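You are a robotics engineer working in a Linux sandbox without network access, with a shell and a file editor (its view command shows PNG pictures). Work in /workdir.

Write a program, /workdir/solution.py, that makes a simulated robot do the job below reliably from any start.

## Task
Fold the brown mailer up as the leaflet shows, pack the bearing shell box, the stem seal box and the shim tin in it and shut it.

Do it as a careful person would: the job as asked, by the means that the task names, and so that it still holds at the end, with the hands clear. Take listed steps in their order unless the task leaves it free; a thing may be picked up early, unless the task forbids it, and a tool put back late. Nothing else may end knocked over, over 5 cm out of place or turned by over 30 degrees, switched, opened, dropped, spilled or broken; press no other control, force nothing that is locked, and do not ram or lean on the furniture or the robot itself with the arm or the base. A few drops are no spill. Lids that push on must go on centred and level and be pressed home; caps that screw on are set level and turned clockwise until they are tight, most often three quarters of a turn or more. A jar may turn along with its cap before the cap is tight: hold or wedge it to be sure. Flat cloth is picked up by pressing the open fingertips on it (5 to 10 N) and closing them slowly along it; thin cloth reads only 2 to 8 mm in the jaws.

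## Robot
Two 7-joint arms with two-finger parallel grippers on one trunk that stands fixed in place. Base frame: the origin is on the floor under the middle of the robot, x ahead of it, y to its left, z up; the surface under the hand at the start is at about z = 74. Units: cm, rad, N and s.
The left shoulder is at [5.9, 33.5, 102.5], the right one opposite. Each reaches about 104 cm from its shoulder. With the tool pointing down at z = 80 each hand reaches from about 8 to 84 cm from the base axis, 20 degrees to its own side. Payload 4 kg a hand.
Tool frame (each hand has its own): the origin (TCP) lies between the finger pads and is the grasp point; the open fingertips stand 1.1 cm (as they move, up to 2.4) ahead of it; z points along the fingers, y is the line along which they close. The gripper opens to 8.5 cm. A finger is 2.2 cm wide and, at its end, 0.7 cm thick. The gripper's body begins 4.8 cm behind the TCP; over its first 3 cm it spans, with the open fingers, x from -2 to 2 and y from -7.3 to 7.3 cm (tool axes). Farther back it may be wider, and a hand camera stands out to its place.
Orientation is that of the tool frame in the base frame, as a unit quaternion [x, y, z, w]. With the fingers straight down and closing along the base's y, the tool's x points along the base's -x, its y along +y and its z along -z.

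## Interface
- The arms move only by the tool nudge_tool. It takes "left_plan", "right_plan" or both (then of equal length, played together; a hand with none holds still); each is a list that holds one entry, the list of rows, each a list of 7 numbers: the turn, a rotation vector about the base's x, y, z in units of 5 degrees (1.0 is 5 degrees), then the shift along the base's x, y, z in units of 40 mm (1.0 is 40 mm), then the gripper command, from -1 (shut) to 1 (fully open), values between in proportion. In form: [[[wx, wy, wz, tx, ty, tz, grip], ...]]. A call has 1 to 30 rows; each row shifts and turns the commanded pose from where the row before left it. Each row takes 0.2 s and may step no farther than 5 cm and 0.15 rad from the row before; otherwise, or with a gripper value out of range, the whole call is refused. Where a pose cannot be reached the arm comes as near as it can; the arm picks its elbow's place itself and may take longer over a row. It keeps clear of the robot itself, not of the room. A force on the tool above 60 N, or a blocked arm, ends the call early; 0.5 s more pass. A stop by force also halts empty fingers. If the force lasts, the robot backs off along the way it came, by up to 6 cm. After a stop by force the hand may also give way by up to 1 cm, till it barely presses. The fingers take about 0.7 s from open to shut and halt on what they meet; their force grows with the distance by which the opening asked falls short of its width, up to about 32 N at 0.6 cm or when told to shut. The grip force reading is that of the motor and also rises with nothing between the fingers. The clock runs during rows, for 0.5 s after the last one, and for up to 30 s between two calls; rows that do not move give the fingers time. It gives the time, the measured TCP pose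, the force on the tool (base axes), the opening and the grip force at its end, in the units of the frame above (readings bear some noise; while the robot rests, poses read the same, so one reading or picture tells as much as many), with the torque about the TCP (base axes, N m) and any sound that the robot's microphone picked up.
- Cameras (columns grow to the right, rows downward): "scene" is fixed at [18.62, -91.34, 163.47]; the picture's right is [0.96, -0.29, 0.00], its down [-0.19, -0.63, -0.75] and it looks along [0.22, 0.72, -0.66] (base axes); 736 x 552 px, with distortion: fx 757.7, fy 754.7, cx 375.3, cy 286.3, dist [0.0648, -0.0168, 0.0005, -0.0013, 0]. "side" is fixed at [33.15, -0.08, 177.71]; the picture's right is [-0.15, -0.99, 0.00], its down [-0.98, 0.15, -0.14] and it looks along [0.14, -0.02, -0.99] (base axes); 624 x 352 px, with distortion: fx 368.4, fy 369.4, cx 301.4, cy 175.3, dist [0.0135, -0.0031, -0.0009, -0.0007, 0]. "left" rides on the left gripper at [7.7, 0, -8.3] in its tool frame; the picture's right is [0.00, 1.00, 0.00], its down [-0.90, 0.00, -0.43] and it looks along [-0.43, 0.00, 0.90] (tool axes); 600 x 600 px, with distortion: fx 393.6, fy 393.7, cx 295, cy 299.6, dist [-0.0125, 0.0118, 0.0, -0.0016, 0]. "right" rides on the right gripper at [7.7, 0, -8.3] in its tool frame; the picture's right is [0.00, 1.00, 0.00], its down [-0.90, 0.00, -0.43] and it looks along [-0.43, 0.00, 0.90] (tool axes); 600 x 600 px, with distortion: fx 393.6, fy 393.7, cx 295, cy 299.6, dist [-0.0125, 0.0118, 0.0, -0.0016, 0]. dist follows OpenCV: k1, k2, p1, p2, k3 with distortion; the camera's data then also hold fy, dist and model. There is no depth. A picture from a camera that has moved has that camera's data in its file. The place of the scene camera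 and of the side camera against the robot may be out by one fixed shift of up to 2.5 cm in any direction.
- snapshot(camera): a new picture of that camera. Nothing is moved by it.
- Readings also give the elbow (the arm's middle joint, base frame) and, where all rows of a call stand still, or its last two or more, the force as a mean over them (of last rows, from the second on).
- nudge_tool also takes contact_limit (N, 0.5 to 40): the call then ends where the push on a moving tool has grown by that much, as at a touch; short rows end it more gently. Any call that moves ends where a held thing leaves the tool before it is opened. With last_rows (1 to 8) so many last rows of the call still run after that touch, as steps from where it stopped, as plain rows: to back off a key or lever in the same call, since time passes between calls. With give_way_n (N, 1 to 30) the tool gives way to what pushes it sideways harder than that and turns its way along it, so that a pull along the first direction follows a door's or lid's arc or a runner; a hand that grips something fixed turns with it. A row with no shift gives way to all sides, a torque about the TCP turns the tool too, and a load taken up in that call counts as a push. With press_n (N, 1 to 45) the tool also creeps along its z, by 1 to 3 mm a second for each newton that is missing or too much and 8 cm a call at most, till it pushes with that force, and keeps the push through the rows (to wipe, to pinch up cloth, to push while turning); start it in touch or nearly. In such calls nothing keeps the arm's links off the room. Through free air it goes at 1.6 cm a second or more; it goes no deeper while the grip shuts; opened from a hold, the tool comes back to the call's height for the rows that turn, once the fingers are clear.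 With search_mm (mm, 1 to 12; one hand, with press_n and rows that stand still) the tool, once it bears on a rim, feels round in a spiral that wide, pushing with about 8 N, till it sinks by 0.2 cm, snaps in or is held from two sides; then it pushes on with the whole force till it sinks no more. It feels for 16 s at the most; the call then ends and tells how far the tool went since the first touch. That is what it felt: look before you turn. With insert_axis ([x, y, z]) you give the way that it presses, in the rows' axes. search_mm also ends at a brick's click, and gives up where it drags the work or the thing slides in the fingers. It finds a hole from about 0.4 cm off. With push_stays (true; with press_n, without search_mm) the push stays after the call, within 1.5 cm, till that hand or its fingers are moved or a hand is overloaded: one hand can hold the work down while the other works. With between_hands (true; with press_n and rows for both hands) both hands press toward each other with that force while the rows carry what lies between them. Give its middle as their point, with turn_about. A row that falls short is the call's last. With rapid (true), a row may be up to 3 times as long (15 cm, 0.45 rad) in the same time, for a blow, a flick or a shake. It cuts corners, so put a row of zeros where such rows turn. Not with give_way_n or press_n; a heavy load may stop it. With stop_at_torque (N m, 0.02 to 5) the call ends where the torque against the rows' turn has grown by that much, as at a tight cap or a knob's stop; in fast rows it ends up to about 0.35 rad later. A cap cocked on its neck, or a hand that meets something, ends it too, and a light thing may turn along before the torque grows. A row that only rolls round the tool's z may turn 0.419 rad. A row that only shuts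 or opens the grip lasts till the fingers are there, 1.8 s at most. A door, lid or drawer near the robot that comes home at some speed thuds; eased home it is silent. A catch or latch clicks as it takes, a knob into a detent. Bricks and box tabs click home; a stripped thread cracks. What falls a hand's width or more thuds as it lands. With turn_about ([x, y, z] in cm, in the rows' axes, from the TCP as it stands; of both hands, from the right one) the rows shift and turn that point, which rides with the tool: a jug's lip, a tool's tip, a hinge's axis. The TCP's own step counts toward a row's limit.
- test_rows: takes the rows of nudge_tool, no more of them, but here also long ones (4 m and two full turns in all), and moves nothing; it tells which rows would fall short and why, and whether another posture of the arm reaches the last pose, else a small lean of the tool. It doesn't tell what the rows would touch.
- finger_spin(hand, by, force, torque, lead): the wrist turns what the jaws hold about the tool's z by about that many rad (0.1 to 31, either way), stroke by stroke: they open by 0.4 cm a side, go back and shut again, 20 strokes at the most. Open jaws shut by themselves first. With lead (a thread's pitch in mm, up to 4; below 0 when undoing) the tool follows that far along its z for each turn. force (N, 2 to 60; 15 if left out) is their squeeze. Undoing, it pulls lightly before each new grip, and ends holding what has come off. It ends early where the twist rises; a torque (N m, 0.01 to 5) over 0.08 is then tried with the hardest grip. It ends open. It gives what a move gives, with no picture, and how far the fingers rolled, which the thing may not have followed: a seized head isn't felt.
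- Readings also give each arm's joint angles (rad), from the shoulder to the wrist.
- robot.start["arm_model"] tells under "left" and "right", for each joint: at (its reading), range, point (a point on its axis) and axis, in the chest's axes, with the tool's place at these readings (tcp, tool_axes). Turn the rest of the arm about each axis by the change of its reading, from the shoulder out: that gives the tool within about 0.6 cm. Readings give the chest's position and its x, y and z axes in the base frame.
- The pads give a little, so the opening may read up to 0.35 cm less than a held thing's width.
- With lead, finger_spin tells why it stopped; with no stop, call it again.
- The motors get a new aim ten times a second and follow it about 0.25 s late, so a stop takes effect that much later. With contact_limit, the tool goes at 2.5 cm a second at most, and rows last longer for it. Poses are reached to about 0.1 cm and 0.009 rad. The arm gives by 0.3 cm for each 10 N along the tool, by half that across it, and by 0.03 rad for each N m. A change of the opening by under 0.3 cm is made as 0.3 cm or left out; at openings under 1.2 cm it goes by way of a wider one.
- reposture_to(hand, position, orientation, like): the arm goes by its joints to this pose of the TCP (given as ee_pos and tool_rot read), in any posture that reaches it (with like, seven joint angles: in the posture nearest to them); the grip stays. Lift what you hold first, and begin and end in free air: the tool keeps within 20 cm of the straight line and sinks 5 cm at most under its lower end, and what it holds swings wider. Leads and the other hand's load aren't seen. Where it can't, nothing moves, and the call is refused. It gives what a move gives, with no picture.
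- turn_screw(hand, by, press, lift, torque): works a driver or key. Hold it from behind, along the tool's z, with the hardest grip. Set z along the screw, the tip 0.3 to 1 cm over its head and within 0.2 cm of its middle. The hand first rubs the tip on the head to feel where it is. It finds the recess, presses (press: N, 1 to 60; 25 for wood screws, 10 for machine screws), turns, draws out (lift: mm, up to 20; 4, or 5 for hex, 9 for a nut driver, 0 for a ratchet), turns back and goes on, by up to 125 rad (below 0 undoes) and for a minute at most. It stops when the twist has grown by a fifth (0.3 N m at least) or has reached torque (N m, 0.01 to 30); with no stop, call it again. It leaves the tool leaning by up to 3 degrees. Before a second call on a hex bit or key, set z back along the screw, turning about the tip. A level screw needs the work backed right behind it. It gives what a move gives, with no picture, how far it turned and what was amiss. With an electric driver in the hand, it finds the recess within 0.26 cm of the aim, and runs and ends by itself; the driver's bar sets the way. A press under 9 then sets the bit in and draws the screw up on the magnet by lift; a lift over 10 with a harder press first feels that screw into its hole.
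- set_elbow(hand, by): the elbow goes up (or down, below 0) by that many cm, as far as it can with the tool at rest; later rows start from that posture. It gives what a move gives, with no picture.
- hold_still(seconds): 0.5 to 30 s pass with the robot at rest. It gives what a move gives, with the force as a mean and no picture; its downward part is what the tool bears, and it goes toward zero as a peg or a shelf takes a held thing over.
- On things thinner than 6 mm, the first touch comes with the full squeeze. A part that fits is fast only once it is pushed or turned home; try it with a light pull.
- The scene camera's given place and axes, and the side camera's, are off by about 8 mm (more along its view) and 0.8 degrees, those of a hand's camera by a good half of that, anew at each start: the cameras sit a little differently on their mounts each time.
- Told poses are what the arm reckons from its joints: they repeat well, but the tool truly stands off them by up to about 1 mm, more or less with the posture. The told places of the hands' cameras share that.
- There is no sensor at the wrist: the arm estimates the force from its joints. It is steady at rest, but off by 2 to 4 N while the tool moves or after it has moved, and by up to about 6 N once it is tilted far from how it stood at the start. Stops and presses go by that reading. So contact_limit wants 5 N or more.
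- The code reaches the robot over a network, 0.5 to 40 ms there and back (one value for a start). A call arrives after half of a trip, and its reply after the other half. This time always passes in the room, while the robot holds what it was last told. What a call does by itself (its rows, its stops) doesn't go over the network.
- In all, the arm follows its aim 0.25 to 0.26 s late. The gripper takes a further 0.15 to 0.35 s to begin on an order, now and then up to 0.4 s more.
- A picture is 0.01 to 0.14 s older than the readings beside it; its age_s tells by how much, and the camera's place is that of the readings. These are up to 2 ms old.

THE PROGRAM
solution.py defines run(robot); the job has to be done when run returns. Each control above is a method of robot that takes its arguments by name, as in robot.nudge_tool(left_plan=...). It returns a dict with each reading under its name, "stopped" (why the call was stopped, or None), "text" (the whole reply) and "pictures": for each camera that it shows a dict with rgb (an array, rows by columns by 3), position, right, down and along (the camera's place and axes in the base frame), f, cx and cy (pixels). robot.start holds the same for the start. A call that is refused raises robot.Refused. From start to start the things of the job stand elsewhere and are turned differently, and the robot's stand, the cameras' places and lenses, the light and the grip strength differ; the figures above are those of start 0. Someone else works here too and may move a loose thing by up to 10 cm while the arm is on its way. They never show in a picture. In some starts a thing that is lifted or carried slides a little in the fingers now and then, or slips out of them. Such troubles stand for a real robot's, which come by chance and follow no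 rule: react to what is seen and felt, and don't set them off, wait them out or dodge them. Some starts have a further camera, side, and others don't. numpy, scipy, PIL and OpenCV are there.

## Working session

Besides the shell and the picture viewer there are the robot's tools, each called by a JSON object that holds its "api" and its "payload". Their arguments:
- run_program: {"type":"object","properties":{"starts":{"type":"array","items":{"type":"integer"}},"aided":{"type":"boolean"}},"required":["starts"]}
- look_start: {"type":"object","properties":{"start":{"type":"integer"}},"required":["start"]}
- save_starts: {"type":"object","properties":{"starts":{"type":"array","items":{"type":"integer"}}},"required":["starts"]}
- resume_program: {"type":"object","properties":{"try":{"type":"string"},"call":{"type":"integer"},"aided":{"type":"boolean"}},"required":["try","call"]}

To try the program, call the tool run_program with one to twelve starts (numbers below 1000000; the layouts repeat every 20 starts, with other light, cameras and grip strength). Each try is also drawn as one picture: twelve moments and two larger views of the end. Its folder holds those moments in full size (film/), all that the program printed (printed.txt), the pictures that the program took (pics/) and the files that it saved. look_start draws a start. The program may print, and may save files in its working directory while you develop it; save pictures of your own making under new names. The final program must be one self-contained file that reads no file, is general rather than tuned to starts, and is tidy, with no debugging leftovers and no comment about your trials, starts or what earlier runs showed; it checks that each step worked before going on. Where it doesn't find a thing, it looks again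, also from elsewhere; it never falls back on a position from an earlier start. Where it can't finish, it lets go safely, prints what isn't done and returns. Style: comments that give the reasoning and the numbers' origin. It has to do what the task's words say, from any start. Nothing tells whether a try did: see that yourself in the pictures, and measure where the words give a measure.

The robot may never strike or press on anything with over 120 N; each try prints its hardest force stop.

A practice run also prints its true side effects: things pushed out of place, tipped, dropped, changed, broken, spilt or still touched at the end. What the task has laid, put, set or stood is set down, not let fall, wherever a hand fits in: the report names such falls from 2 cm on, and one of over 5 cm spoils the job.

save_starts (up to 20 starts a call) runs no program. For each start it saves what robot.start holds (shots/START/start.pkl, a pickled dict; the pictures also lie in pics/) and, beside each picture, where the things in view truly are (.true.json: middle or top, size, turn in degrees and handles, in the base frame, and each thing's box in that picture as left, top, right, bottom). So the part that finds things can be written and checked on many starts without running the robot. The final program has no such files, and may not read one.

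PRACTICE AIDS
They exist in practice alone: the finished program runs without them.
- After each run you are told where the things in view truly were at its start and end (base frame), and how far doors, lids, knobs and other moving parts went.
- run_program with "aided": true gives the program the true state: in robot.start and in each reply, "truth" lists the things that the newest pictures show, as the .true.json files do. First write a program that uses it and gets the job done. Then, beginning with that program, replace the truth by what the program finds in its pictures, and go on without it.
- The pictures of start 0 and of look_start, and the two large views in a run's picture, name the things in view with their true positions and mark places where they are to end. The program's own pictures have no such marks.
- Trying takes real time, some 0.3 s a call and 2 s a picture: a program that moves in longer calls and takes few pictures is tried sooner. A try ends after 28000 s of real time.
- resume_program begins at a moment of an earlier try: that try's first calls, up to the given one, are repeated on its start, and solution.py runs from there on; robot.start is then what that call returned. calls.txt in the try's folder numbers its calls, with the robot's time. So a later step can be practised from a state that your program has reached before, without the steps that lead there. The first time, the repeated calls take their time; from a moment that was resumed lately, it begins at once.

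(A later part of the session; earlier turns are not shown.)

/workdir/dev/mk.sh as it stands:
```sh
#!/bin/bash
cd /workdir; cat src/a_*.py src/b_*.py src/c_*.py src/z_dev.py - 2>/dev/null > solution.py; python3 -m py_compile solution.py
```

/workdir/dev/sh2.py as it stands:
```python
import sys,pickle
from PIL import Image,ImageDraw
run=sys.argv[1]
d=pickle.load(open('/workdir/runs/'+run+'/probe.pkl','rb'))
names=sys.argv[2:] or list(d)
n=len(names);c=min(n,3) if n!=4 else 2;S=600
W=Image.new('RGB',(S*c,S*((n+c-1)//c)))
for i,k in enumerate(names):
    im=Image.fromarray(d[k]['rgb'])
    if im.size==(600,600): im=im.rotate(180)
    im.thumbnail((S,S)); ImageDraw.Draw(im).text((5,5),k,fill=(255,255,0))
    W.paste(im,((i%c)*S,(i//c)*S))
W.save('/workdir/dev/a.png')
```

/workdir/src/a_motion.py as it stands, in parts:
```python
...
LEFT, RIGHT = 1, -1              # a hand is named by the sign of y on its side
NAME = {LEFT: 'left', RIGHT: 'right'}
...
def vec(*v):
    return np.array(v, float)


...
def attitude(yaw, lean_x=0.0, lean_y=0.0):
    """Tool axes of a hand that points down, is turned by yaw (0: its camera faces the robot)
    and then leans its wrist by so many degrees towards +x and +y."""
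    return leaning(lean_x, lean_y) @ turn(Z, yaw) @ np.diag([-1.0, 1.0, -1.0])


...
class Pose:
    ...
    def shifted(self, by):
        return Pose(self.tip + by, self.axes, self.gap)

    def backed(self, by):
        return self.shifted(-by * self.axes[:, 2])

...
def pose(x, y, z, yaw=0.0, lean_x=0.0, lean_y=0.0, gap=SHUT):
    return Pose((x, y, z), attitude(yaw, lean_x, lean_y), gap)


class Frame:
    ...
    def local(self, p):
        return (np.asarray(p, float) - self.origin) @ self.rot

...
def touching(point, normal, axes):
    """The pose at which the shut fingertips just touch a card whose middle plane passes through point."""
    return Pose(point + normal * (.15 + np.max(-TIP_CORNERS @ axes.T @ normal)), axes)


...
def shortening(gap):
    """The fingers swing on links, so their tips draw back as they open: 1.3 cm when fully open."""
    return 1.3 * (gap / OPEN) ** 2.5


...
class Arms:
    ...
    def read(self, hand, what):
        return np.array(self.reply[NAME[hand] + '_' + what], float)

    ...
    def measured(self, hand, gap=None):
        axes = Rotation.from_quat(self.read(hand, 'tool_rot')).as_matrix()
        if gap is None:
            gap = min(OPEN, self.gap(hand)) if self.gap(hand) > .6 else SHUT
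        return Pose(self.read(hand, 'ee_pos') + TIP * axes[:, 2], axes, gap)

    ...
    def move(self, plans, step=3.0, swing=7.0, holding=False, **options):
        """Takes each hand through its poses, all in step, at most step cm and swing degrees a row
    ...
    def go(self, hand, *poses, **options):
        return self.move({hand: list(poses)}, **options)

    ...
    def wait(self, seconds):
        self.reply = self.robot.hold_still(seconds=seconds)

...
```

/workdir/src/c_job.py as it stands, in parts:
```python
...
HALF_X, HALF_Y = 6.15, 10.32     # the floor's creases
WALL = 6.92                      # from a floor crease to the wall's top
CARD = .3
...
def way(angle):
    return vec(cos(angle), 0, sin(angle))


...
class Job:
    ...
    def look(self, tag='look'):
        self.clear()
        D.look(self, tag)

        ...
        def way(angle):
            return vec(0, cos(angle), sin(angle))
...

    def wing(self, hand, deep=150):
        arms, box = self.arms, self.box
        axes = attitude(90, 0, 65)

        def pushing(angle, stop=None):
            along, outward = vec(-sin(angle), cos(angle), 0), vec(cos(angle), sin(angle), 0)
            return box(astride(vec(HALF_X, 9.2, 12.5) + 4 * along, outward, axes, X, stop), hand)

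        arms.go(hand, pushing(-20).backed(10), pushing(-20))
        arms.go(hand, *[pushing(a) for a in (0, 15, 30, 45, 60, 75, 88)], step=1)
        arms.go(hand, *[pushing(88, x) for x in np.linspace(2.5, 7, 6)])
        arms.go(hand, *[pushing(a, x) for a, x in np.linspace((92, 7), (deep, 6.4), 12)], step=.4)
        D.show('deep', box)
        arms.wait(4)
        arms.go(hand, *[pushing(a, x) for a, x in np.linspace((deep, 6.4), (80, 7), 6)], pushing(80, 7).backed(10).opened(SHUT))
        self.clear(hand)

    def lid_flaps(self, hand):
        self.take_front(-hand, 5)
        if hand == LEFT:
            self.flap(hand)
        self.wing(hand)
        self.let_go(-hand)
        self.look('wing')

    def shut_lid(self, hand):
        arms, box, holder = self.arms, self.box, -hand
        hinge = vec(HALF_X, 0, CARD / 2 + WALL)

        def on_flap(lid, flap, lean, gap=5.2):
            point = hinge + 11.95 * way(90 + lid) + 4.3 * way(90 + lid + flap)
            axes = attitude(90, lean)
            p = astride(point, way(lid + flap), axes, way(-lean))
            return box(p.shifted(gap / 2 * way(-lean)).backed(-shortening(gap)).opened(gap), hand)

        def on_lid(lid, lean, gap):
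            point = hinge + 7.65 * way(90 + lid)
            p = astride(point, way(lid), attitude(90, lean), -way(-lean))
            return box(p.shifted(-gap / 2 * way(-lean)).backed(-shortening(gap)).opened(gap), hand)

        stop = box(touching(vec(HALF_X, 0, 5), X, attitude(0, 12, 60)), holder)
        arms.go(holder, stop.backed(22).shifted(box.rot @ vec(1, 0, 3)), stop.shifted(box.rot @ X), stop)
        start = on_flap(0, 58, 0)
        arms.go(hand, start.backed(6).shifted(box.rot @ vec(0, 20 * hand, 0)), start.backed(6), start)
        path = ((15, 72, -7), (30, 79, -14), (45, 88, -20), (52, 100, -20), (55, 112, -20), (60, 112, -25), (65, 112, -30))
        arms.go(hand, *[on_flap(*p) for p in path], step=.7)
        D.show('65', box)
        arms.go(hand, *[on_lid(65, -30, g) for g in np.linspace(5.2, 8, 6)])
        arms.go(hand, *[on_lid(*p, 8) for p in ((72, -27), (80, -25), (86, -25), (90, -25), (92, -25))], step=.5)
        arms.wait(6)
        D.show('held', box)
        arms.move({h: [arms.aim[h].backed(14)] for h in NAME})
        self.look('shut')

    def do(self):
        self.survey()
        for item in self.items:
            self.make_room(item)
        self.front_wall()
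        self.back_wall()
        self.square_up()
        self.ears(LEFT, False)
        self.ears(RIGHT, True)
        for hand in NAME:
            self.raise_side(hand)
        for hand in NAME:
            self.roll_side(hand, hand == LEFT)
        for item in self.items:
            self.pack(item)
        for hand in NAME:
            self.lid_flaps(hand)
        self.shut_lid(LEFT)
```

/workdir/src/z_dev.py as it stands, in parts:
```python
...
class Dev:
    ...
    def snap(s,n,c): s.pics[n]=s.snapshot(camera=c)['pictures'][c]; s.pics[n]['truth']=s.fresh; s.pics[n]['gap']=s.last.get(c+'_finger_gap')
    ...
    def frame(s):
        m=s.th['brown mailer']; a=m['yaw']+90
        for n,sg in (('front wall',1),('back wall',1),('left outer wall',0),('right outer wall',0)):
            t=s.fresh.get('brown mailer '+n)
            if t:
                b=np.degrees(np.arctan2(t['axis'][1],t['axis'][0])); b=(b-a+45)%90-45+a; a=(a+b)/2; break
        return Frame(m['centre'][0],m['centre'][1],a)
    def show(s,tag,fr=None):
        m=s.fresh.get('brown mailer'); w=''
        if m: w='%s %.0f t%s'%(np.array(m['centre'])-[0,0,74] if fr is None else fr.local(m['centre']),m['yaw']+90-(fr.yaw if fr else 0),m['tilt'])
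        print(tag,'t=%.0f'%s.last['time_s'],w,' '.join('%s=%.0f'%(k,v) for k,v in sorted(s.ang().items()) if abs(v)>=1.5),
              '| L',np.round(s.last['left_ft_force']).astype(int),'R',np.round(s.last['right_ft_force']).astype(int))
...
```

View /workdir/runs/050_start8/film.png

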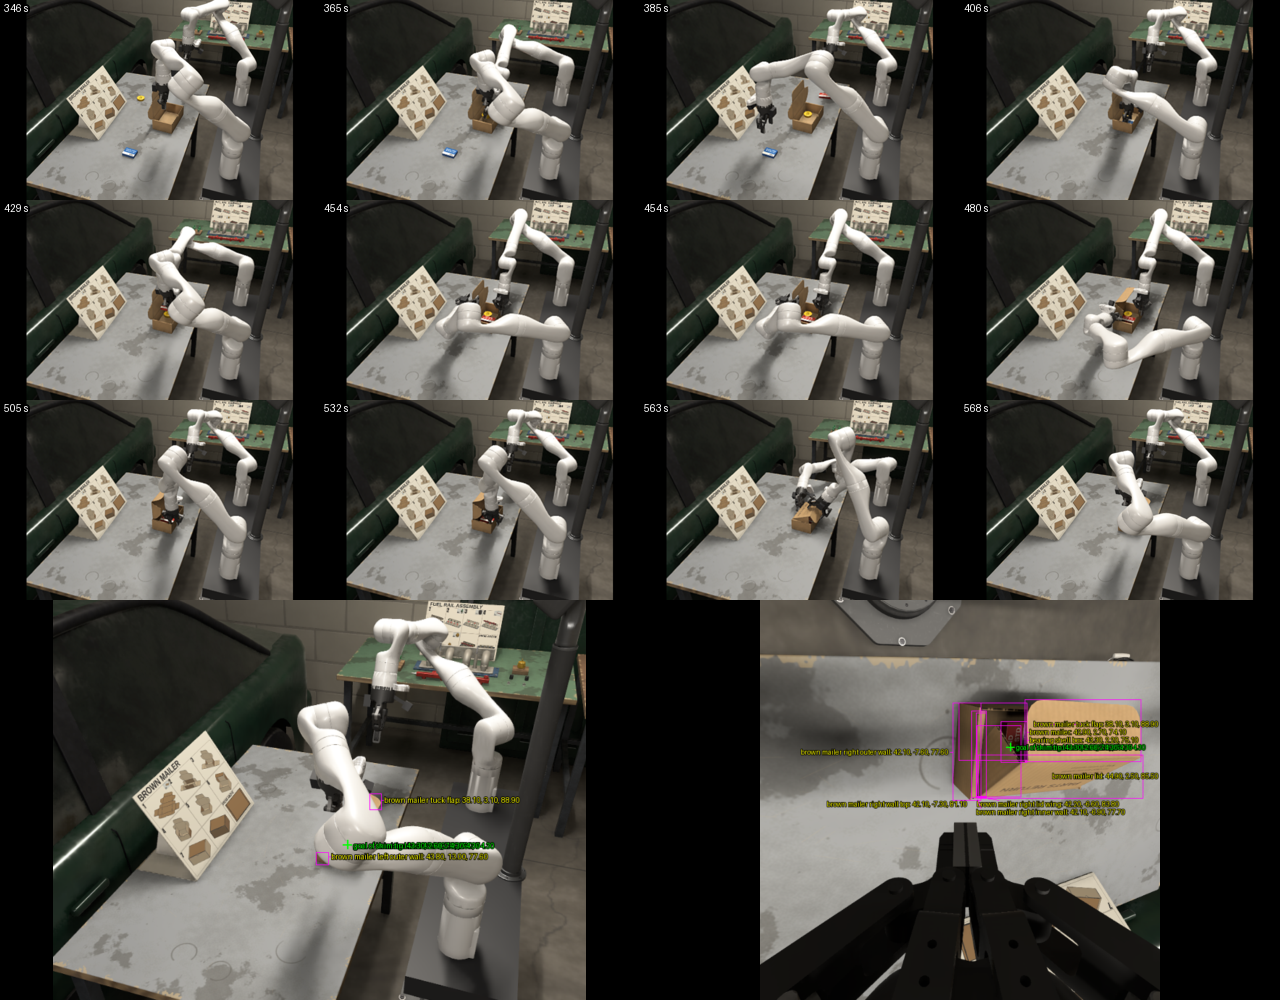

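```bash
cd /workdir; tail -16 runs/050_start8/calls.txt; python3 - <<'E'
s=open('src/c_job.py').read()
a=s.index("    def shut_lid"); b=s.index("    def do(self)")
s=s[:a]+'''    def shut_lid(self, hand):
        arms, box, holder = self.arms, self.box, -hand
        hinge = vec(HALF_X, 0, CARD / 2 + WALL)

        def between(near, far):
            span = far - near
            gap = np.linalg.norm(span)
            p = pose(*(near + far) / 2, 90, -np.degrees(np.arctan2(span[2], span[0])), gap=gap)
            return box(p.backed(-shortening(gap)), hand)

        def on_flap(lid, flap, down):
            return hinge + 11.95 * way(90 + lid) + down * way(90 + lid + flap) + CARD / 2 * way(lid + flap)

        def on_lid(lid):
            return hinge + 7.65 * way(90 + lid) + CARD / 2 * way(lid)

        stop = box(touching(vec(HALF_X, 0, 5), X, attitude(0, 12, 60)), holder)
        arms.go(holder, stop.backed(22).shifted(box.rot @ vec(1, 0, 3)), stop.shifted(box.rot @ X), stop)
        path = [between(on_flap(lid, flap, 4.3), on_flap(lid, flap, 4.3) + 5.2 * way(lean))
                for lid, flap, lean in ((0, 58, 0), (15, 72, 7), (30, 79, 14), (45, 92, 18))]
        arms.go(hand, path[0].backed(6).shifted(box.rot @ vec(0, 20 * hand, 0)), path[0].backed(6), path[0])
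        arms.go(hand, *path[1:], step=.7)
        D.show('45', box)
        for lid, flap, down in ((51, 106, 4.3), (57, 113, 4.2), (64, 110, 3.8), (70, 106, 3.1), (75, 102, 2.2)):
            arms.go(hand, between(on_flap(lid, flap, down), on_lid(lid)), step=.4)
            D.snap('a', 'side'); D.show('%d g%.2f/%.2f %s' % (lid, arms.gap(hand), arms.aim[hand].gap, box.local(arms.measured(hand).tip) - box.local(arms.aim[hand].tip)), box)
        arms.go(hand, *[between(on_lid(75) - g * way(15), on_lid(75)) for g in np.linspace(4.5, 8, 6)])
        D.snap('a', 'side'); D.show('open', box)
        arms.go(hand, *[between(on_lid(lid) - 8 * way(15), on_lid(lid)) for lid in (80, 86, 90, 92)], step=.5)
        arms.wait(6)
        D.snap('a', 'side'); D.show('held', box)
        arms.move({h: [arms.aim[h].backed(14)] for h in NAME})
        self.look('shut')

'''+s[b:]
open('src/c_job.py','w').write(s)
E
dev/mk.sh <<'E'
def test(j):
    D.snap('x','side'); j.box=D.frame(); j.look()
    j.shut_lid(LEFT)
E
```

```text
253 532.2 s nudge_tool
254 536.0 s nudge_tool
255 536.6 s nudge_tool
256 536.7 s snapshot
257 536.7 s snapshot
258 540.5 s nudge_tool
259 545.5 s nudge_tool
260 551.7 s nudge_tool
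261 553.9 s nudge_tool
262 556.2 s nudge_tool
263 562.7 s hold_still
264 563.9 s nudge_tool
265 564.8 s nudge_tool
266 568.1 s nudge_tool
267 568.1 s snapshot
268 568.1 s snapshot
```

{"api": "resume_program", "payload": {"try": "050_start8", "call": 257, "aided": true}}

```text
start 8: the program ran to its end; ended at 573 s after 26 calls; force stops 0; side effects: none; picture: runs/051_start8/film.png
truly, at the start (base frame, cm): brown mailer middle [49.3, 3.4, 74.1], turned -88.0 degrees; bearing shell box middle [43.7, -29.4, 74.8], turned -174.0 degrees; brown mailer inside top [49.7, 3.4, 74.3], turned -88.0 degrees; stem seal box middle [58.2, 35.8, 74.8], turned 175.0 degrees; shim tin middle [72.9, -16.8, 74.8], turned -79.0 degrees; brown mailer right inner wall middle [50.0, -17.9, 74.2], turned to 0.0 degrees (shut 90.0, open 0.0); brown mailer right wall top middle [49.8, -14.2, 74.2], turned to 0.0 degrees (shut 90.0, open 0.0); brown mailer right outer wall middle [49.7, -10.4, 74.1], turned to -0.0 degrees (shut 90.0, open 0.0); brown mailer right front ear middle [40.2, -9.7, 74.2], turned to -0.0 degrees (shut 90.0, open 0.0); brown mailer left inner wall middle [48.6, 24.7, 74.1], turned to 0.0 degrees (shut 90.0, open 0.0); brown mailer left wall top middle [48.7, 21.0, 74.1], turned to 0.0 degrees (shut 90.0, open 0.0); brown mailer left outer wall middle [48.8, 17.2, 74.1], turned to -0.0 degrees (shut 90.0, open 0.0); brown mailer right back ear middle [59.2, -9.1, 74.1], turned to 0.0 degrees (shut 90.0, open 0.0); brown mailer left back ear middle [58.3, 16.4, 74.1], turned to 0.0 degrees (shut 90.0, open 0.0); brown mailer left front ear middle [39.4, 15.8, 74.1], turned to -0.0 degrees (shut 90.0, open 0.0); brown mailer left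 lid wing middle [68.0, 15.8, 74.1], turned to 0.0 degrees (shut 90.0, open 0.0)
truly, at the end (base frame, cm): brown mailer middle [48.0, 0.8, 74.1], turned -108.0 degrees; bearing shell box middle [48.3, 0.1, 75.1], turned 162.0 degrees; brown mailer inside top [48.3, 0.7, 74.3], turned -108.0 degrees; stem seal box middle [49.5, 6.7, 75.1], turned -16.0 degrees; shim tin middle [49.0, -5.7, 75.1], turned -91.0 degrees; brown mailer right lid wing middle [45.1, -8.1, 83.3], turned to 88.2 degrees (shut 90.0, open 0.0); brown mailer right wall top middle [44.9, -8.8, 81.1], turned to 82.7 degrees (shut 90.0, open 0.0); brown mailer tuck flap middle [42.8, 2.4, 88.0], turned to 67.0 degrees (shut 90.0, open 0.0); brown mailer left lid wing middle [50.8, 9.6, 83.3], turned to 88.2 degrees (shut 90.0, open 0.0); brown mailer right outer wall middle [44.8, -9.1, 77.6], turned to 89.6 degrees (shut 90.0, open 0.0); brown mailer lid middle [49.7, 0.2, 85.2], turned to 46.6 degrees (shut 90.0, open 0.0); brown mailer right inner wall middle [45.0, -8.4, 77.7], turned to 96.7 degrees (shut 90.0, open 0.0); brown mailer left wall top middle [51.0, 10.3, 81.0], turned to 93.9 degrees (shut 90.0, open 0.0); brown mailer left front ear middle [47.8, 11.3, 77.4], turned to 89.6 degrees (shut 90.0, open 0.0); brown mailer left outer wall middle [51.1, 10.6, 77.6], turned to 89.6 degrees (shut 90.0, open 0.0); brown mailer left inner wall middle [50.9, 10.0, 77.6], turned to 85.5 degrees (shut 90.0, open 0.0)
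truly, parts that move: brown mailer right inner wall turns from 90 (shut) to 0 (open) degrees: 0 at the start, 0 to 97.3 on the way, 96.7 at the end; brown mailer right wall top turns from 90 (shut) to 0 (open) degrees: 0 at the start, 0 to 82.7 on the way, 82.7 at the end; brown mailer right outer wall turns from 90 (shut) to 0 (open) degrees: -0 at the start, -0 to 89.7 on the way, 89.6 at the end; brown mailer right front ear turns from 90 (shut) to 0 (open) degrees: -0 at the start, -0 to -0 on the way, -0 at the end; brown mailer left inner wall turns from 90 (shut) to 0 (open) degrees: 0 at the start, 0 to 85.5 on the way, 85.5 at the end; brown mailer left wall top turns from 90 (shut) to 0 (open) degrees: 0 at the start, 0 to 95.1 on the way, 93.9 at the end; brown mailer left outer wall turns from 90 (shut) to 0 (open) degrees: -0 at the start, -0 to 89.6 on the way, 89.6 at the end; brown mailer right back ear turns from 90 (shut) to 0 (open) degrees: 0 at the start, 0 to 0 on the way, 0 at the end
== 01_look t=537 [47.   2.3  0.1] -5 t0 F=91 T=66 lfe=90 li=85 lo=90 lt=94 lw=82 ri=97 ro=90 rt=82 rw=85 | L [-1 -1 -1] R [ 2  1 -1]
     joints [-1.01  0.85 -1.84  1.83  0.58  1.29  2.23] [-0.72  1.11 -2.08  1.82  0.87  1.53  1.81] call 4
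  LOW ELBOW right [40.3, -52.41, 87.62]
  LOW ELBOW right [40.31, -52.41, 87.7]
  LOW ELBOW right [40.31, -52.41, 87.7]
45 t=551 [0.  0.  0.1] 0 t0 B=91 F=90 Lid=28 T=104 li=85 lt=95 lw=85 ri=97 ro=90 rt=82 rw=86 | L [-2  0  4] R [ 1  0 -1]
  LOW ELBOW right [40.28, -52.5, 87.7]
51 g7.24/5.42 [-0.12 -0.23  0.74] t=553 [0.  0.  0.2] 0 t0 B=89 F=90 Lid=28 T=82 li=86 lt=94 lw=84 ri=97 ro=90 rt=83 rw=87 | L [-6  2 12] R [ 4  0 -2]
  LOW ELBOW right [40.28, -52.5, 87.7]
57 g7.31/4.94 [ 0.27 -0.23  0.96] t=554 [0.  0.  0.1] 0 t0 B=89 F=90 Lid=31 T=93 li=85 lt=95 lw=85 ri=97 ro=90 rt=83 rw=86 | L [ 1  3 15] R [ 4  0 -1]
  LOW ELBOW right [40.28, -52.5, 87.7]
64 g7.28/4.91 [-0.28 -0.2   0.79] t=556 [0.  0.  0.3] 0 t1 B=89 F=90 Lid=40 T=84 lfe=90 lt=95 lw=88 ri=97 ro=90 rt=83 rw=88 | L [-7  6 11] R [ 6  0 -2]
  LOW ELBOW right [40.28, -52.5, 87.7]
70 g7.21/4.79 [-0.33 -0.25  0.97] t=556 [0.  0.  0.5] 0 t4 B=89 F=90 Lid=46 T=75 lfe=90 lt=95 lw=88 ri=97 ro=90 rt=83 rw=88 | L [-10   4  13] R [ 9  1 -1]
  LOW ELBOW right [40.19, -52.61, 87.69]
75 g7.21/4.62 [-0.45 -0.31  0.99] t=558 [ 0.11 -0.09  1.1 ] 0 t9 B=88 F=90 Lid=55 T=74 lfe=90 lt=95 lw=88 ri=97 ro=90 rt=83 rw=88 | L [-15   4  17] R [16  1 -2]
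  LOW ELBOW right [40.19, -52.7, 87.8]
open t=560 [ 0.12 -0.19  1.  ] 0 t9 B=87 F=91 Lid=65 T=96 lfe=90 lt=94 lw=89 ri=97 ro=90 rt=83 rw=89 | L [-18   3  16] R [18 -1 -2]
  LOW ELBOW right [40.12, -52.7, 87.71]
  LOW ELBOW right [40.09, -52.79, 87.8]
held t=568 [ 0.73 -0.34  0.9 ] -1 t7 B=86 F=91 Lid=79 T=80 lfe=90 li=86 lw=89 ri=97 ro=90 rt=83 rw=89 | L [-28   4  13] R [26 -3 -2]
  LOW ELBOW right [36.91, -59.41, 91.4]
== 04_shut t=573 [48.   0.8  0.1] -18 t0 F=91 Lid=47 T=67 lfe=90 li=86 lo=90 lt=94 lw=88 ri=97 ro=90 rt=83 rw=88 | L [ 0 -1  0] R [ 0  1 -1]
     joints [-0.98  0.93 -1.9   1.83  0.65  1.34  2.16] [-0.73  1.1  -2.07  1.83  0.86  1.5   1.82] call 26
```

```bash
cd /workdir; grep -v ELBOW runs/047_start8/printed.txt | cut -c1-200; cd dev; python3 sh2.py 051_start8 01_lookl 01_lookr
```

```text
start t=442 [0.  0.  0.1] 0 t0 F=90 T=66 lfe=90 li=85 lo=90 lt=94 lw=86 ri=97 ro=90 rt=82 rw=86 | L [-2  0  0] R [2 0 0]
stop t=446 [-0.13  0.29  0.1 ] 0 t0 B=90 F=90 T=66 li=85 lt=94 lw=86 ri=97 ro=90 rt=82 rw=86 | L [-2  0  1] R [ 2  1 -1]
(15, 72, -7) t=454 [-0.23  0.28  0.2 ] 0 t1 B=91 F=90 Lid=8 T=80 li=85 lt=94 lw=86 ri=97 ro=90 rt=82 rw=86 | L [-1  0  1] R [ 1  1 -1]
(30, 79, -14) t=456 [-0.23  0.28  0.1 ] 0 t0 B=91 F=90 Lid=24 T=84 li=85 lt=94 lw=86 ri=97 ro=90 rt=82 rw=86 | L [0 2 5] R [ 1  1 -1]
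(45, 88, -20) t=458 [0.19 0.12 0.1 ] 0 t0 B=91 F=90 Lid=42 T=90 li=85 lt=94 lw=88 ri=97 ro=90 rt=82 rw=88 | L [-2  0  2] R [ 1  0 -1]
(52, 100, -20) t=460 [0.19 0.12 0.1 ] 0 t0 B=91 F=90 Lid=49 T=100 li=85 lt=94 lw=88 ri=97 ro=90 rt=82 rw=88 | L [-2  0  4] R [ 1  0 -1]
(55, 112, -20) t=460 [0.19 0.12 0.1 ] 0 t0 B=91 F=90 Lid=52 T=110 li=85 lt=94 lw=88 ri=97 ro=90 rt=82 rw=88 | L [-4  3  2] R [ 2  0 -2]
(60, 112, -25) t=461 [0.19 0.12 0.1 ] 0 t0 B=91 F=90 Lid=57 T=112 lfe=90 lt=94 lw=88 ri=97 ro=90 rt=82 rw=88 | L [-1  2  0] R [ 2  0 -1]
(65, 112, -30) t=462 [0.08 0.21 0.1 ] 0 t0 B=91 F=90 Lid=62 T=112 lfe=90 lt=94 lw=89 ri=97 ro=90 rt=82 rw=89 | L [0 0 0] R [ 2  0 -1]
open t=464 [-0.02  0.2   0.1 ] 0 t0 B=91 F=88 Lid=60 T=104 lfe=90 lt=94 lw=88 ri=97 ro=90 rt=82 rw=88 | L [3 0 2] R [ 1  0 -2]
(72, -27) t=465 [-0.02  0.2   0.1 ] 0 t0 B=91 F=88 Lid=67 T=104 lfe=90 lt=94 lw=89 ri=97 ro=90 rt=82 rw=89 | L [2 2 3] R [ 1  0 -2]
(80, -25) t=466 [-0.02  0.2   0.1 ] 0 t0 B=91 F=89 Lid=76 T=100 lfe=90 lt=94 lw=89 ri=97 ro=90 rt=82 rw=89 | L [0 0 2] R [ 1  0 -2]
(86, -25) t=467 [-0.02  0.2   0.1 ] 0 t0 B=91 F=89 Lid=83 T=96 lfe=90 lt=94 lw=89 ri=97 ro=90 rt=82 rw=89 | L [ 1 -2  2] R [ 1  0 -2]
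(90, -25) t=468 [-0.02  0.2   0.1 ] 0 t0 B=91 F=89 Lid=87 T=92 lfe=90 lt=94 lw=89 ri=97 ro=90 rt=82 rw=89 | L [ 1 -1  2] R [ 1  0 -2]
(92, -25) t=468 [-0.02  0.2   0.1 ] 0 t0 B=91 F=89 Lid=89 T=91 lfe=90 lt=94 lw=89 ri=97 ro=90 rt=82 rw=89 | L [1 0 1] R [ 1  0 -2]
held t=475 [-0.02  0.2   0.1 ] 0 t0 B=91 F=89 Lid=89 T=91 lfe=90 lt=94 lw=89 ri=97 ro=90 rt=82 rw=89 | L [2 0 1] R [ 1  0 -2]
shut t=479 [-0.02  0.2   0.1 ] 0 t0 F=89 Lid=89 T=91 lfe=90 li=85 lo=90 lt=94 lw=89 ri=97 ro=90 rt=82 rw=89 | L [0 2 0] R [ 4 -1  0]
later t=490 [-0.02  0.2   0.1 ] 0 t0 F=89 Lid=89 T=91 lfe=90 li=85 lo=90 lt=94 lw=89 ri=97 ro=90 rt=82 rw=89 | L [0 2 0] R [ 3 -1  0]
```

View /workdir/runs/051_start8/film.png

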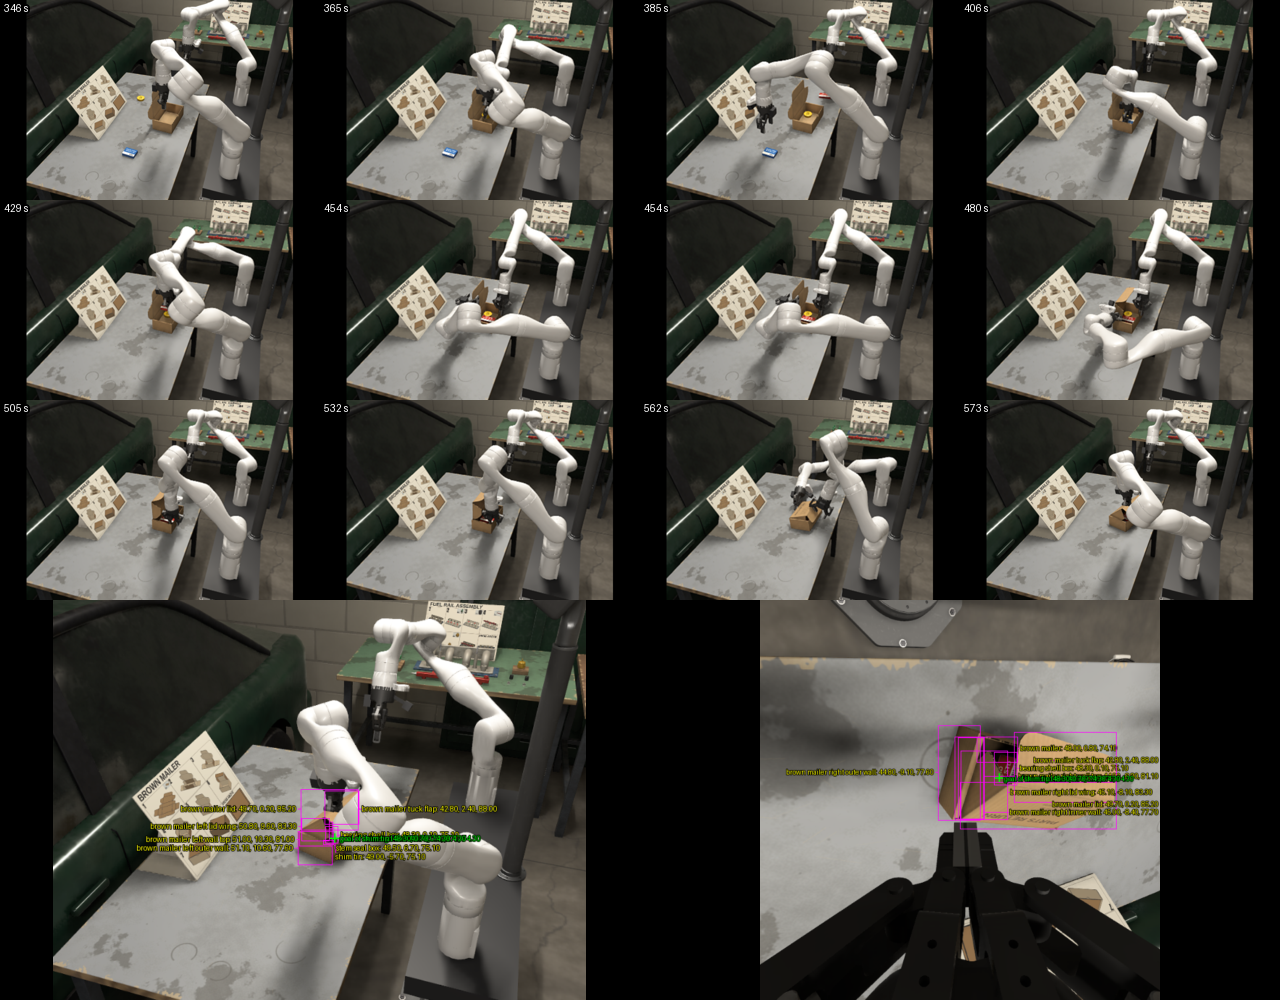

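```bash
cd /workdir; python3 - <<'E'
s=open('src/c_job.py').read()
a=s.index("        def on_lid(lid):"); b=s.index("        arms.go(hand, *[between(on_lid(75) - g")
s=s[:a]+'''        def on_lid(lid):
            return hinge + np.interp(lid, (25, 55), (10, 7.65)) * way(90 + lid) + CARD / 2 * way(lid)

        stop = box(touching(vec(HALF_X, 0, 5), X, attitude(0, 12, 60)), holder)
        arms.go(holder, stop.backed(22).shifted(box.rot @ vec(1, 0, 3)), stop.shifted(box.rot @ X), stop)
        path = [between(on_flap(lid, flap, 4.3), on_flap(lid, flap, 4.3) + 8 * way(lean))
                for lid, flap, lean in ((0, 58, 0), (15, 74, -6), (22, 82, -6))]
        arms.go(hand, path[0].backed(6).shifted(box.rot @ vec(0, 20 * hand, 0)), path[0].backed(6), path[0])
        arms.go(hand, *path[1:], step=.7)
        D.show('22', box)
        near, far = on_flap(22, 82, 4.3), on_lid(22)
        arms.go(hand, *[between(near, p) for p in np.linspace(near + 8 * way(-6), far, 7)])
        D.show('caught', box)
        for lid, flap, down in ((28, 85, 4.3), (35, 88, 4.3), (45, 94, 4.3), (51, 104, 4.3), (57, 113, 4.2), (64, 110, 3.8), (70, 106, 3.1), (75, 102, 2.2)):
            arms.go(hand, between(on_flap(lid, flap, down), on_lid(lid)), step=.4)
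            D.snap('a', 'side'); D.show('%d g%.2f/%.2f' % (lid, arms.gap(hand), arms.aim[hand].gap), box)
'''+s[b:]
open('src/c_job.py','w').write(s)
s=open('src/z_dev.py').read()
s=s.replace("[2]<92","[2]<85")
open('src/z_dev.py','w').write(s)
E
dev/mk.sh <<'E'
def test(j):
    D.snap('x','side'); j.box=D.frame(); j.look()
    j.shut_lid(LEFT)
E
```

```text
(no output)
```

{"api": "resume_program", "payload": {"try": "050_start8", "call": 257, "aided": true}}

```text
start 8: the program ran to its end; ended at 577 s after 34 calls; force stops 0; side effects: none; picture: runs/052_start8/film.png
truly, at the start (base frame, cm): brown mailer middle [49.3, 3.4, 74.1], turned -88.0 degrees; bearing shell box middle [43.7, -29.4, 74.8], turned -174.0 degrees; brown mailer inside top [49.7, 3.4, 74.3], turned -88.0 degrees; stem seal box middle [58.2, 35.8, 74.8], turned 175.0 degrees; shim tin middle [72.9, -16.8, 74.8], turned -79.0 degrees; brown mailer right inner wall middle [50.0, -17.9, 74.2], turned to 0.0 degrees (shut 90.0, open 0.0); brown mailer right wall top middle [49.8, -14.2, 74.2], turned to 0.0 degrees (shut 90.0, open 0.0); brown mailer right outer wall middle [49.7, -10.4, 74.1], turned to -0.0 degrees (shut 90.0, open 0.0); brown mailer right front ear middle [40.2, -9.7, 74.2], turned to -0.0 degrees (shut 90.0, open 0.0); brown mailer left inner wall middle [48.6, 24.7, 74.1], turned to 0.0 degrees (shut 90.0, open 0.0); brown mailer left wall top middle [48.7, 21.0, 74.1], turned to 0.0 degrees (shut 90.0, open 0.0); brown mailer left outer wall middle [48.8, 17.2, 74.1], turned to -0.0 degrees (shut 90.0, open 0.0); brown mailer right back ear middle [59.2, -9.1, 74.1], turned to 0.0 degrees (shut 90.0, open 0.0); brown mailer left back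 ear middle [58.3, 16.4, 74.1], turned to 0.0 degrees (shut 90.0, open 0.0); brown mailer left front ear middle [39.4, 15.8, 74.1], turned to -0.0 degrees (shut 90.0, open 0.0); brown mailer left lid wing middle [68.0, 15.8, 74.1], turned to 0.0 degrees (shut 90.0, open 0.0)
truly, at the end (base frame, cm): brown mailer middle [41.2, 2.9, 74.1], turned -95.0 degrees; bearing shell box middle [41.7, 2.5, 75.1], turned 176.0 degrees; brown mailer inside top [41.6, 2.9, 74.3], turned -95.0 degrees; stem seal box middle [41.4, 9.2, 75.1], turned -4.0 degrees; shim tin middle [43.4, -2.9, 75.1], turned -78.0 degrees; brown mailer left lid wing middle [42.7, 12.2, 84.8], turned to 86.4 degrees (shut 90.0, open 0.0); brown mailer right lid wing middle [41.1, -6.4, 84.8], turned to 86.7 degrees (shut 90.0, open 0.0); brown mailer tuck flap middle [37.9, 3.2, 91.0], turned to 62.1 degrees (shut 90.0, open 0.0); brown mailer left wall top middle [42.1, 12.9, 81.0], turned to 91.8 degrees (shut 90.0, open 0.0); brown mailer right wall top middle [40.4, -7.0, 81.1], turned to 83.0 degrees (shut 90.0, open 0.0); brown mailer lid middle [44.1, 2.7, 86.2], turned to 30.7 degrees (shut 90.0, open 0.0); brown mailer left outer wall middle [42.1, 13.3, 77.6], turned to 89.6 degrees (shut 90.0, open 0.0); brown mailer left inner wall middle [42.0, 12.5, 77.6], turned to 87.6 degrees (shut 90.0, open 0.0); brown mailer right outer wall middle [40.4, -7.4, 77.6], turned to 89.6 degrees (shut 90.0, open 0.0); brown mailer right inner wall middle [40.4, -6.7, 77.7], turned to 96.3 degrees (shut 90.0, open 0.0); brown mailer front wall middle [35.1, 3.4, 77.6], turned to 90.7 degrees (shut 90.0, open 0.0)
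truly, parts that move: brown mailer right inner wall turns from 90 (shut) to 0 (open) degrees: 0 at the start, 0 to 96.8 on the way, 96.3 at the end; brown mailer right wall top turns from 90 (shut) to 0 (open) degrees: 0 at the start, 0 to 83 on the way, 83 at the end; brown mailer right outer wall turns from 90 (shut) to 0 (open) degrees: -0 at the start, -0 to 89.7 on the way, 89.6 at the end; brown mailer right front ear turns from 90 (shut) to 0 (open) degrees: -0 at the start, -0 to -0 on the way, -0 at the end; brown mailer left inner wall turns from 90 (shut) to 0 (open) degrees: 0 at the start, 0 to 87.6 on the way, 87.6 at the end; brown mailer left wall top turns from 90 (shut) to 0 (open) degrees: 0 at the start, 0 to 94 on the way, 91.8 at the end; brown mailer left outer wall turns from 90 (shut) to 0 (open) degrees: -0 at the start, -0 to 89.6 on the way, 89.6 at the end; brown mailer right back ear turns from 90 (shut) to 0 (open) degrees: 0 at the start, 0 to 0 on the way, 0 at the end
== 01_look t=537 [47.   2.3  0.1] -5 t0 F=91 T=66 lfe=90 li=85 lo=90 lt=94 lw=82 ri=97 ro=90 rt=82 rw=85 | L [-1 -1 -1] R [ 2  1 -1]
     joints [-1.01  0.85 -1.84  1.83  0.58  1.29  2.23] [-0.72  1.11 -2.08  1.82  0.87  1.53  1.81] call 4
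22 t=549 [0.  0.  0.1] 0 t0 B=91 F=90 Lid=10 T=92 li=85 lt=94 lw=82 ri=97 ro=90 rt=82 rw=89 | L [0 1 0] R [ 1  0 -2]
caught t=551 [-4.82 -0.03  0.3 ] 0 t1 B=89 Lid=-9 T=84 li=86 lo=90 lt=94 lw=82 ri=97 ro=90 rt=83 rw=86 | L [-2  2 -5] R [ 1  0 -2]
28 g6.36/5.18 t=552 [-5.02 -0.04  0.1 ] 0 t0 B=89 F=90 Lid=-4 T=85 li=86 lo=90 lt=94 lw=82 ri=97 ro=90 rt=83 rw=85 | L [0 3 5] R [ 1  0 -2]
35 g6.39/5.38 t=553 [-5.02 -0.04  0.1 ] 0 t0 B=89 F=90 T=94 li=86 lo=90 lt=94 lw=82 ri=97 ro=90 rt=83 rw=85 | L [ 1  3 10] R [ 1  0 -2]
45 g6.26/5.58 t=555 [-5.02 -0.04  0.1 ] 1 t0 B=91 F=90 Lid=3 T=108 li=86 lo=90 lt=94 lw=82 ri=97 ro=90 rt=83 rw=85 | L [ 1  7 15] R [ 0  1 -3]
51 g6.36/5.34 t=556 [-5.02 -0.04  0.1 ] 1 t0 B=91 F=90 Lid=8 T=115 li=86 lo=90 lt=94 lw=82 ri=97 ro=90 rt=83 rw=85 | L [-1  4 21] R [ 0  1 -2]
57 g6.60/4.94 t=558 [-5.02 -0.04  0.1 ] 1 t0 B=91 F=90 Lid=15 T=121 li=86 lo=90 lt=94 lw=82 ri=96 ro=90 rt=83 rw=85 | L [-3  6 23] R [ 0  1 -3]
64 g6.66/4.91 t=559 [-4.92 -0.03  0.6 ] 1 t4 B=89 F=90 Lid=30 T=116 li=86 lt=94 lw=85 ri=96 ro=90 rt=83 rw=86 | L [-4  7 24] R [ 0  1 -3]
70 g6.66/4.79 t=560 [-4.91 -0.13  0.4 ] 1 t2 B=89 F=90 Lid=30 T=117 li=86 lt=94 lw=85 ri=96 ro=90 rt=83 rw=86 | L [-4  6 24] R [ 0  1 -3]
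75 g6.77/4.62 t=561 [-4.81 -0.13  1.2 ] 1 t10 B=88 F=90 Lid=40 T=110 li=86 lt=94 lw=88 ri=96 ro=90 rt=83 rw=88 | L [ 1  3 22] R [ 0  1 -3]
open t=564 [-4.81 -0.13  1.2 ] 1 t10 B=87 F=90 Lid=51 T=103 li=86 lt=94 lw=88 ri=96 ro=90 rt=83 rw=88 | L [ 0  3 21] R [ 0  1 -2]
held t=572 [-4.68 -0.42  1.1 ] 1 t10 B=84 F=91 Lid=57 T=104 li=87 lt=92 lw=88 ri=96 ro=90 rt=83 rw=88 | L [-4  0 49] R [ 0  1 -2]
  note: stopped in row 3 (left hand): the held thing left the tool; the commanded pose is now the measured one
== 04_shut t=578 [41.2  2.9  0.1] -5 t0 F=91 Lid=31 T=62 li=88 lo=90 lt=92 lw=86 ri=96 ro=90 rt=83 rw=87 | L [-1 -1  0] R [1 0 0]
     joints [-0.99  0.9  -1.88  1.83  0.63  1.32  2.19] [-0.74  1.1  -2.07  1.83  0.86  1.49  1.82] call 34
```

```bash
cd /workdir; python3 - <<'E'
s=open('src/c_job.py').read()
a=s.index("        def on_lid(lid):"); b=s.index("        arms.go(hand, *[between(on_lid(75) - g")
s=s[:a]+'''        def on_lid(lid):
            return hinge + np.interp(lid, (35, 55), (9.3, 7.65)) * way(90 + lid) + CARD / 2 * way(lid)

        stop = box(touching(vec(HALF_X + .1, 3, 5), X, attitude(0, 12, 63)), holder)
        arms.go(holder, stop.backed(20).shifted(box.rot @ vec(1, 0, 3)), stop.shifted(box.rot @ X), stop)
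        path = [between(on_flap(lid, flap, 3.2), on_flap(lid, flap, 3.2) + 8 * way(lean))
                for lid, flap, lean in ((0, 56, 0), (8, 72, 0), (16, 77, 0), (25, 81, 0), (35, 85, -3))]
        arms.go(hand, path[0].backed(6).shifted(box.rot @ vec(0, 20 * hand, 0)), path[0].backed(6), path[0])
        for p in path[1:]:
            arms.go(hand, p, step=.7)
            D.show('A', box)
        near, far = on_flap(35, 85, 3.2), on_lid(35)
        arms.go(hand, *[between(near, p) for p in np.linspace(near + 8 * way(-3), far, 7)])
        D.show('caught', box)
        for lid, flap, down in ((45, 92, 3.8), (51, 104, 4.2), (57, 113, 4.2), (64, 110, 3.8), (70, 106, 3.1), (75, 102, 2.2)):
            arms.go(hand, between(on_flap(lid, flap, down), on_lid(lid)), step=.4)
            D.snap('a', 'side'); D.show('%d g%.2f/%.2f' % (lid, arms.gap(hand), arms.aim[hand].gap), box)
'''+s[b:]
open('src/c_job.py','w').write(s)
E
dev/mk.sh <<'E'
def test(j):
    D.snap('x','side'); j.box=D.frame(); j.look()
    j.shut_lid(LEFT)
E
```

```text
(no output)
```

{"api": "resume_program", "payload": {"try": "050_start8", "call": 257, "aided": true}}

```text
start 8: the program ran to its end; ended at 577 s after 33 calls; force stops 0; side effects: none; picture: runs/053_start8/film.png
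truly, at the start (base frame, cm): brown mailer middle [49.3, 3.4, 74.1], turned -88.0 degrees; bearing shell box middle [43.7, -29.4, 74.8], turned -174.0 degrees; brown mailer inside top [49.7, 3.4, 74.3], turned -88.0 degrees; stem seal box middle [58.2, 35.8, 74.8], turned 175.0 degrees; shim tin middle [72.9, -16.8, 74.8], turned -79.0 degrees; brown mailer right inner wall middle [50.0, -17.9, 74.2], turned to 0.0 degrees (shut 90.0, open 0.0); brown mailer right wall top middle [49.8, -14.2, 74.2], turned to 0.0 degrees (shut 90.0, open 0.0); brown mailer right outer wall middle [49.7, -10.4, 74.1], turned to -0.0 degrees (shut 90.0, open 0.0); brown mailer right front ear middle [40.2, -9.7, 74.2], turned to -0.0 degrees (shut 90.0, open 0.0); brown mailer left inner wall middle [48.6, 24.7, 74.1], turned to 0.0 degrees (shut 90.0, open 0.0); brown mailer left wall top middle [48.7, 21.0, 74.1], turned to 0.0 degrees (shut 90.0, open 0.0); brown mailer left outer wall middle [48.8, 17.2, 74.1], turned to -0.0 degrees (shut 90.0, open 0.0); brown mailer right back ear middle [59.2, -9.1, 74.1], turned to 0.0 degrees (shut 90.0, open 0.0); brown mailer left back ear middle [58.3, 16.4, 74.1], turned to 0.0 degrees (shut 90.0, open 0.0); brown mailer left front ear middle [39.4, 15.8, 74.1], turned to -0.0 degrees (shut 90.0, open 0.0); brown mailer left lid wing middle [68.0, 15.8, 74.1], turned to 0.0 degrees (shut 90.0, open 0.0)
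truly, at the end (base frame, cm): brown mailer middle [41.1, 3.1, 74.1], turned -95.0 degrees; bearing shell box middle [41.3, 2.6, 75.1], turned 176.0 degrees; brown mailer inside top [41.5, 3.1, 74.3], turned -95.0 degrees; stem seal box middle [41.0, 9.3, 75.1], turned -4.0 degrees; shim tin middle [43.3, -2.8, 75.1], turned -78.0 degrees; brown mailer left lid wing middle [42.6, 12.4, 84.9], turned to 86.3 degrees (shut 90.0, open 0.0); brown mailer right lid wing middle [41.1, -6.3, 84.9], turned to 86.5 degrees (shut 90.0, open 0.0); brown mailer tuck flap middle [37.9, 3.4, 90.9], turned to 67.1 degrees (shut 90.0, open 0.0); brown mailer left wall top middle [41.9, 13.1, 81.0], turned to 92.6 degrees (shut 90.0, open 0.0); brown mailer right wall top middle [40.2, -6.9, 81.1], turned to 82.8 degrees (shut 90.0, open 0.0); brown mailer lid middle [44.1, 2.8, 86.2], turned to 30.1 degrees (shut 90.0, open 0.0); brown mailer left outer wall middle [41.9, 13.4, 77.6], turned to 89.6 degrees (shut 90.0, open 0.0); brown mailer left inner wall middle [41.9, 12.7, 77.6], turned to 86.8 degrees (shut 90.0, open 0.0); brown mailer right outer wall middle [40.2, -7.2, 77.6], turned to 89.6 degrees (shut 90.0, open 0.0); brown mailer right inner wall middle [40.3, -6.5, 77.7], turned to 96.6 degrees (shut 90.0, open 0.0); brown mailer front wall middle [35.0, 3.6, 77.6], turned to 90.9 degrees (shut 90.0, open 0.0)
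truly, parts that move: brown mailer right inner wall turns from 90 (shut) to 0 (open) degrees: 0 at the start, 0 to 96.8 on the way, 96.6 at the end; brown mailer right wall top turns from 90 (shut) to 0 (open) degrees: 0 at the start, 0 to 82.8 on the way, 82.8 at the end; brown mailer right outer wall turns from 90 (shut) to 0 (open) degrees: -0 at the start, -0 to 89.7 on the way, 89.6 at the end; brown mailer right front ear turns from 90 (shut) to 0 (open) degrees: -0 at the start, -0 to -0 on the way, -0 at the end; brown mailer left inner wall turns from 90 (shut) to 0 (open) degrees: 0 at the start, 0 to 86.8 on the way, 86.8 at the end; brown mailer left wall top turns from 90 (shut) to 0 (open) degrees: 0 at the start, 0 to 94 on the way, 92.6 at the end; brown mailer left outer wall turns from 90 (shut) to 0 (open) degrees: -0 at the start, -0 to 89.6 on the way, 89.6 at the end; brown mailer right back ear turns from 90 (shut) to 0 (open) degrees: 0 at the start, 0 to 0 on the way, 0 at the end
== 01_look t=537 [47.   2.3  0.1] -5 t0 F=91 T=66 lfe=90 li=85 lo=90 lt=94 lw=82 ri=97 ro=90 rt=82 rw=85 | L [-1 -1 -1] R [ 2  1 -1]
     joints [-1.01  0.85 -1.84  1.83  0.58  1.29  2.23] [-0.72  1.11 -2.08  1.82  0.87  1.53  1.81] call 4
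A t=547 [0.  0.  0.1] 0 t0 B=91 F=90 Lid=7 T=72 li=85 lt=94 lw=82 ri=97 ro=90 rt=82 rw=85 | L [1 0 0] R [ 1  0 -1]
A t=548 [0.  0.  0.1] 0 t0 B=91 F=90 Lid=11 T=80 li=85 lt=94 lw=82 ri=97 ro=90 rt=82 rw=85 | L [0 0 0] R [ 1  0 -1]
A t=550 [0.  0.  0.1] 0 t0 B=91 F=90 Lid=11 T=94 li=85 lt=94 lw=82 ri=97 ro=90 rt=82 rw=84 | L [-1  1  1] R [ 1 -1 -1]
A t=551 [0.  0.  0.1] 0 t0 B=91 F=90 Lid=9 T=67 li=85 lt=94 lw=82 ri=97 ro=90 rt=82 rw=84 | L [0 0 0] R [2 0 0]
caught t=553 [-5.51 -0.09  0.1 ] 0 t0 B=90 F=90 Lid=-8 T=76 li=85 lt=94 lw=82 ri=97 ro=90 rt=83 rw=84 | L [1 2 2] R [2 0 0]
45 g6.77/5.27 t=555 [-5.51 -0.09  0.1 ] 0 t0 B=90 F=90 T=88 li=85 lt=94 lw=82 ri=97 ro=90 rt=83 rw=84 | L [ 1  5 14] R [2 0 0]
51 g7.07/5.27 t=556 [-5.51 -0.09  0.1 ] 0 t0 B=90 F=90 Lid=5 T=100 li=85 lt=94 lw=82 ri=97 ro=90 rt=83 rw=84 | L [ 0  6 22] R [1 0 0]
57 g7.48/4.94 t=558 [-5.51 -0.09  0.2 ] 0 t0 B=90 F=90 Lid=12 T=108 li=86 lt=94 lw=82 ri=97 ro=90 rt=83 rw=84 | L [-2  4 24] R [ 1 -1  0]
64 g7.51/4.91 t=559 [-5.51 -0.09  0.2 ] 0 t0 B=90 F=90 Lid=16 T=108 li=86 lt=94 lw=82 ri=97 ro=90 rt=83 rw=84 | L [-4  8 33] R [ 1 -1  0]
70 g7.07/4.79 t=560 [-4.91 -0.13  0.3 ] 0 t2 B=88 F=90 Lid=30 T=109 li=86 lt=94 lw=85 ri=97 ro=90 rt=83 rw=86 | L [-4  5 24] R [ 0 -1  0]
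75 g7.07/4.62 t=561 [-4.91 -0.13  0.6 ] 0 t4 B=88 F=90 Lid=31 T=105 li=86 lt=94 lw=85 ri=97 ro=90 rt=83 rw=86 | L [-5  5 30] R [ 0 -1  0]
open t=564 [-4.8  -0.23  1.2 ] 0 t10 B=87 F=90 Lid=50 T=100 li=86 lt=94 lw=88 ri=97 ro=90 rt=83 rw=88 | L [-1  1 22] R [ 1 -2  0]
held t=572 [-4.68 -0.42  1.1 ] 1 t9 B=85 F=91 Lid=57 T=101 li=87 lt=93 lw=88 ri=97 ro=90 rt=83 rw=88 | L [-4  9 49] R [ 1 -2  0]
  note: stopped in row 3 (left hand): the held thing left the tool; the commanded pose is now the measured one
== 04_shut t=577 [41.1  3.1  0.1] -5 t0 F=91 Lid=30 T=67 li=87 lo=90 lt=93 lw=86 ri=97 ro=90 rt=83 rw=86 | L [-2 -1 -1] R [2 0 0]
     joints [-0.99  0.9  -1.89  1.83  0.64  1.33  2.18] [-0.78  1.03 -2.    1.83  0.8   1.42  1.9 ] call 33
```

```bash
cd /workdir; sed -i 's/def wing(self, hand, deep=150)/def wing(self, hand, deep=163)/' src/c_job.py; dev/mk.sh <<'E'
def test(j):
    D.snap('x','side'); j.box=D.frame(); j.look()
    for hand in NAME: j.lid_flaps(hand)
    j.shut_lid(LEFT)
E
sed -n 219,224p runs/050_start8/calls.txt
```

```text
219 438.3 s nudge_tool
220 438.3 s snapshot
221 438.4 s snapshot
222 442.5 s nudge_tool
223 444.4 s nudge_tool
224 450.9 s nudge_tool
```

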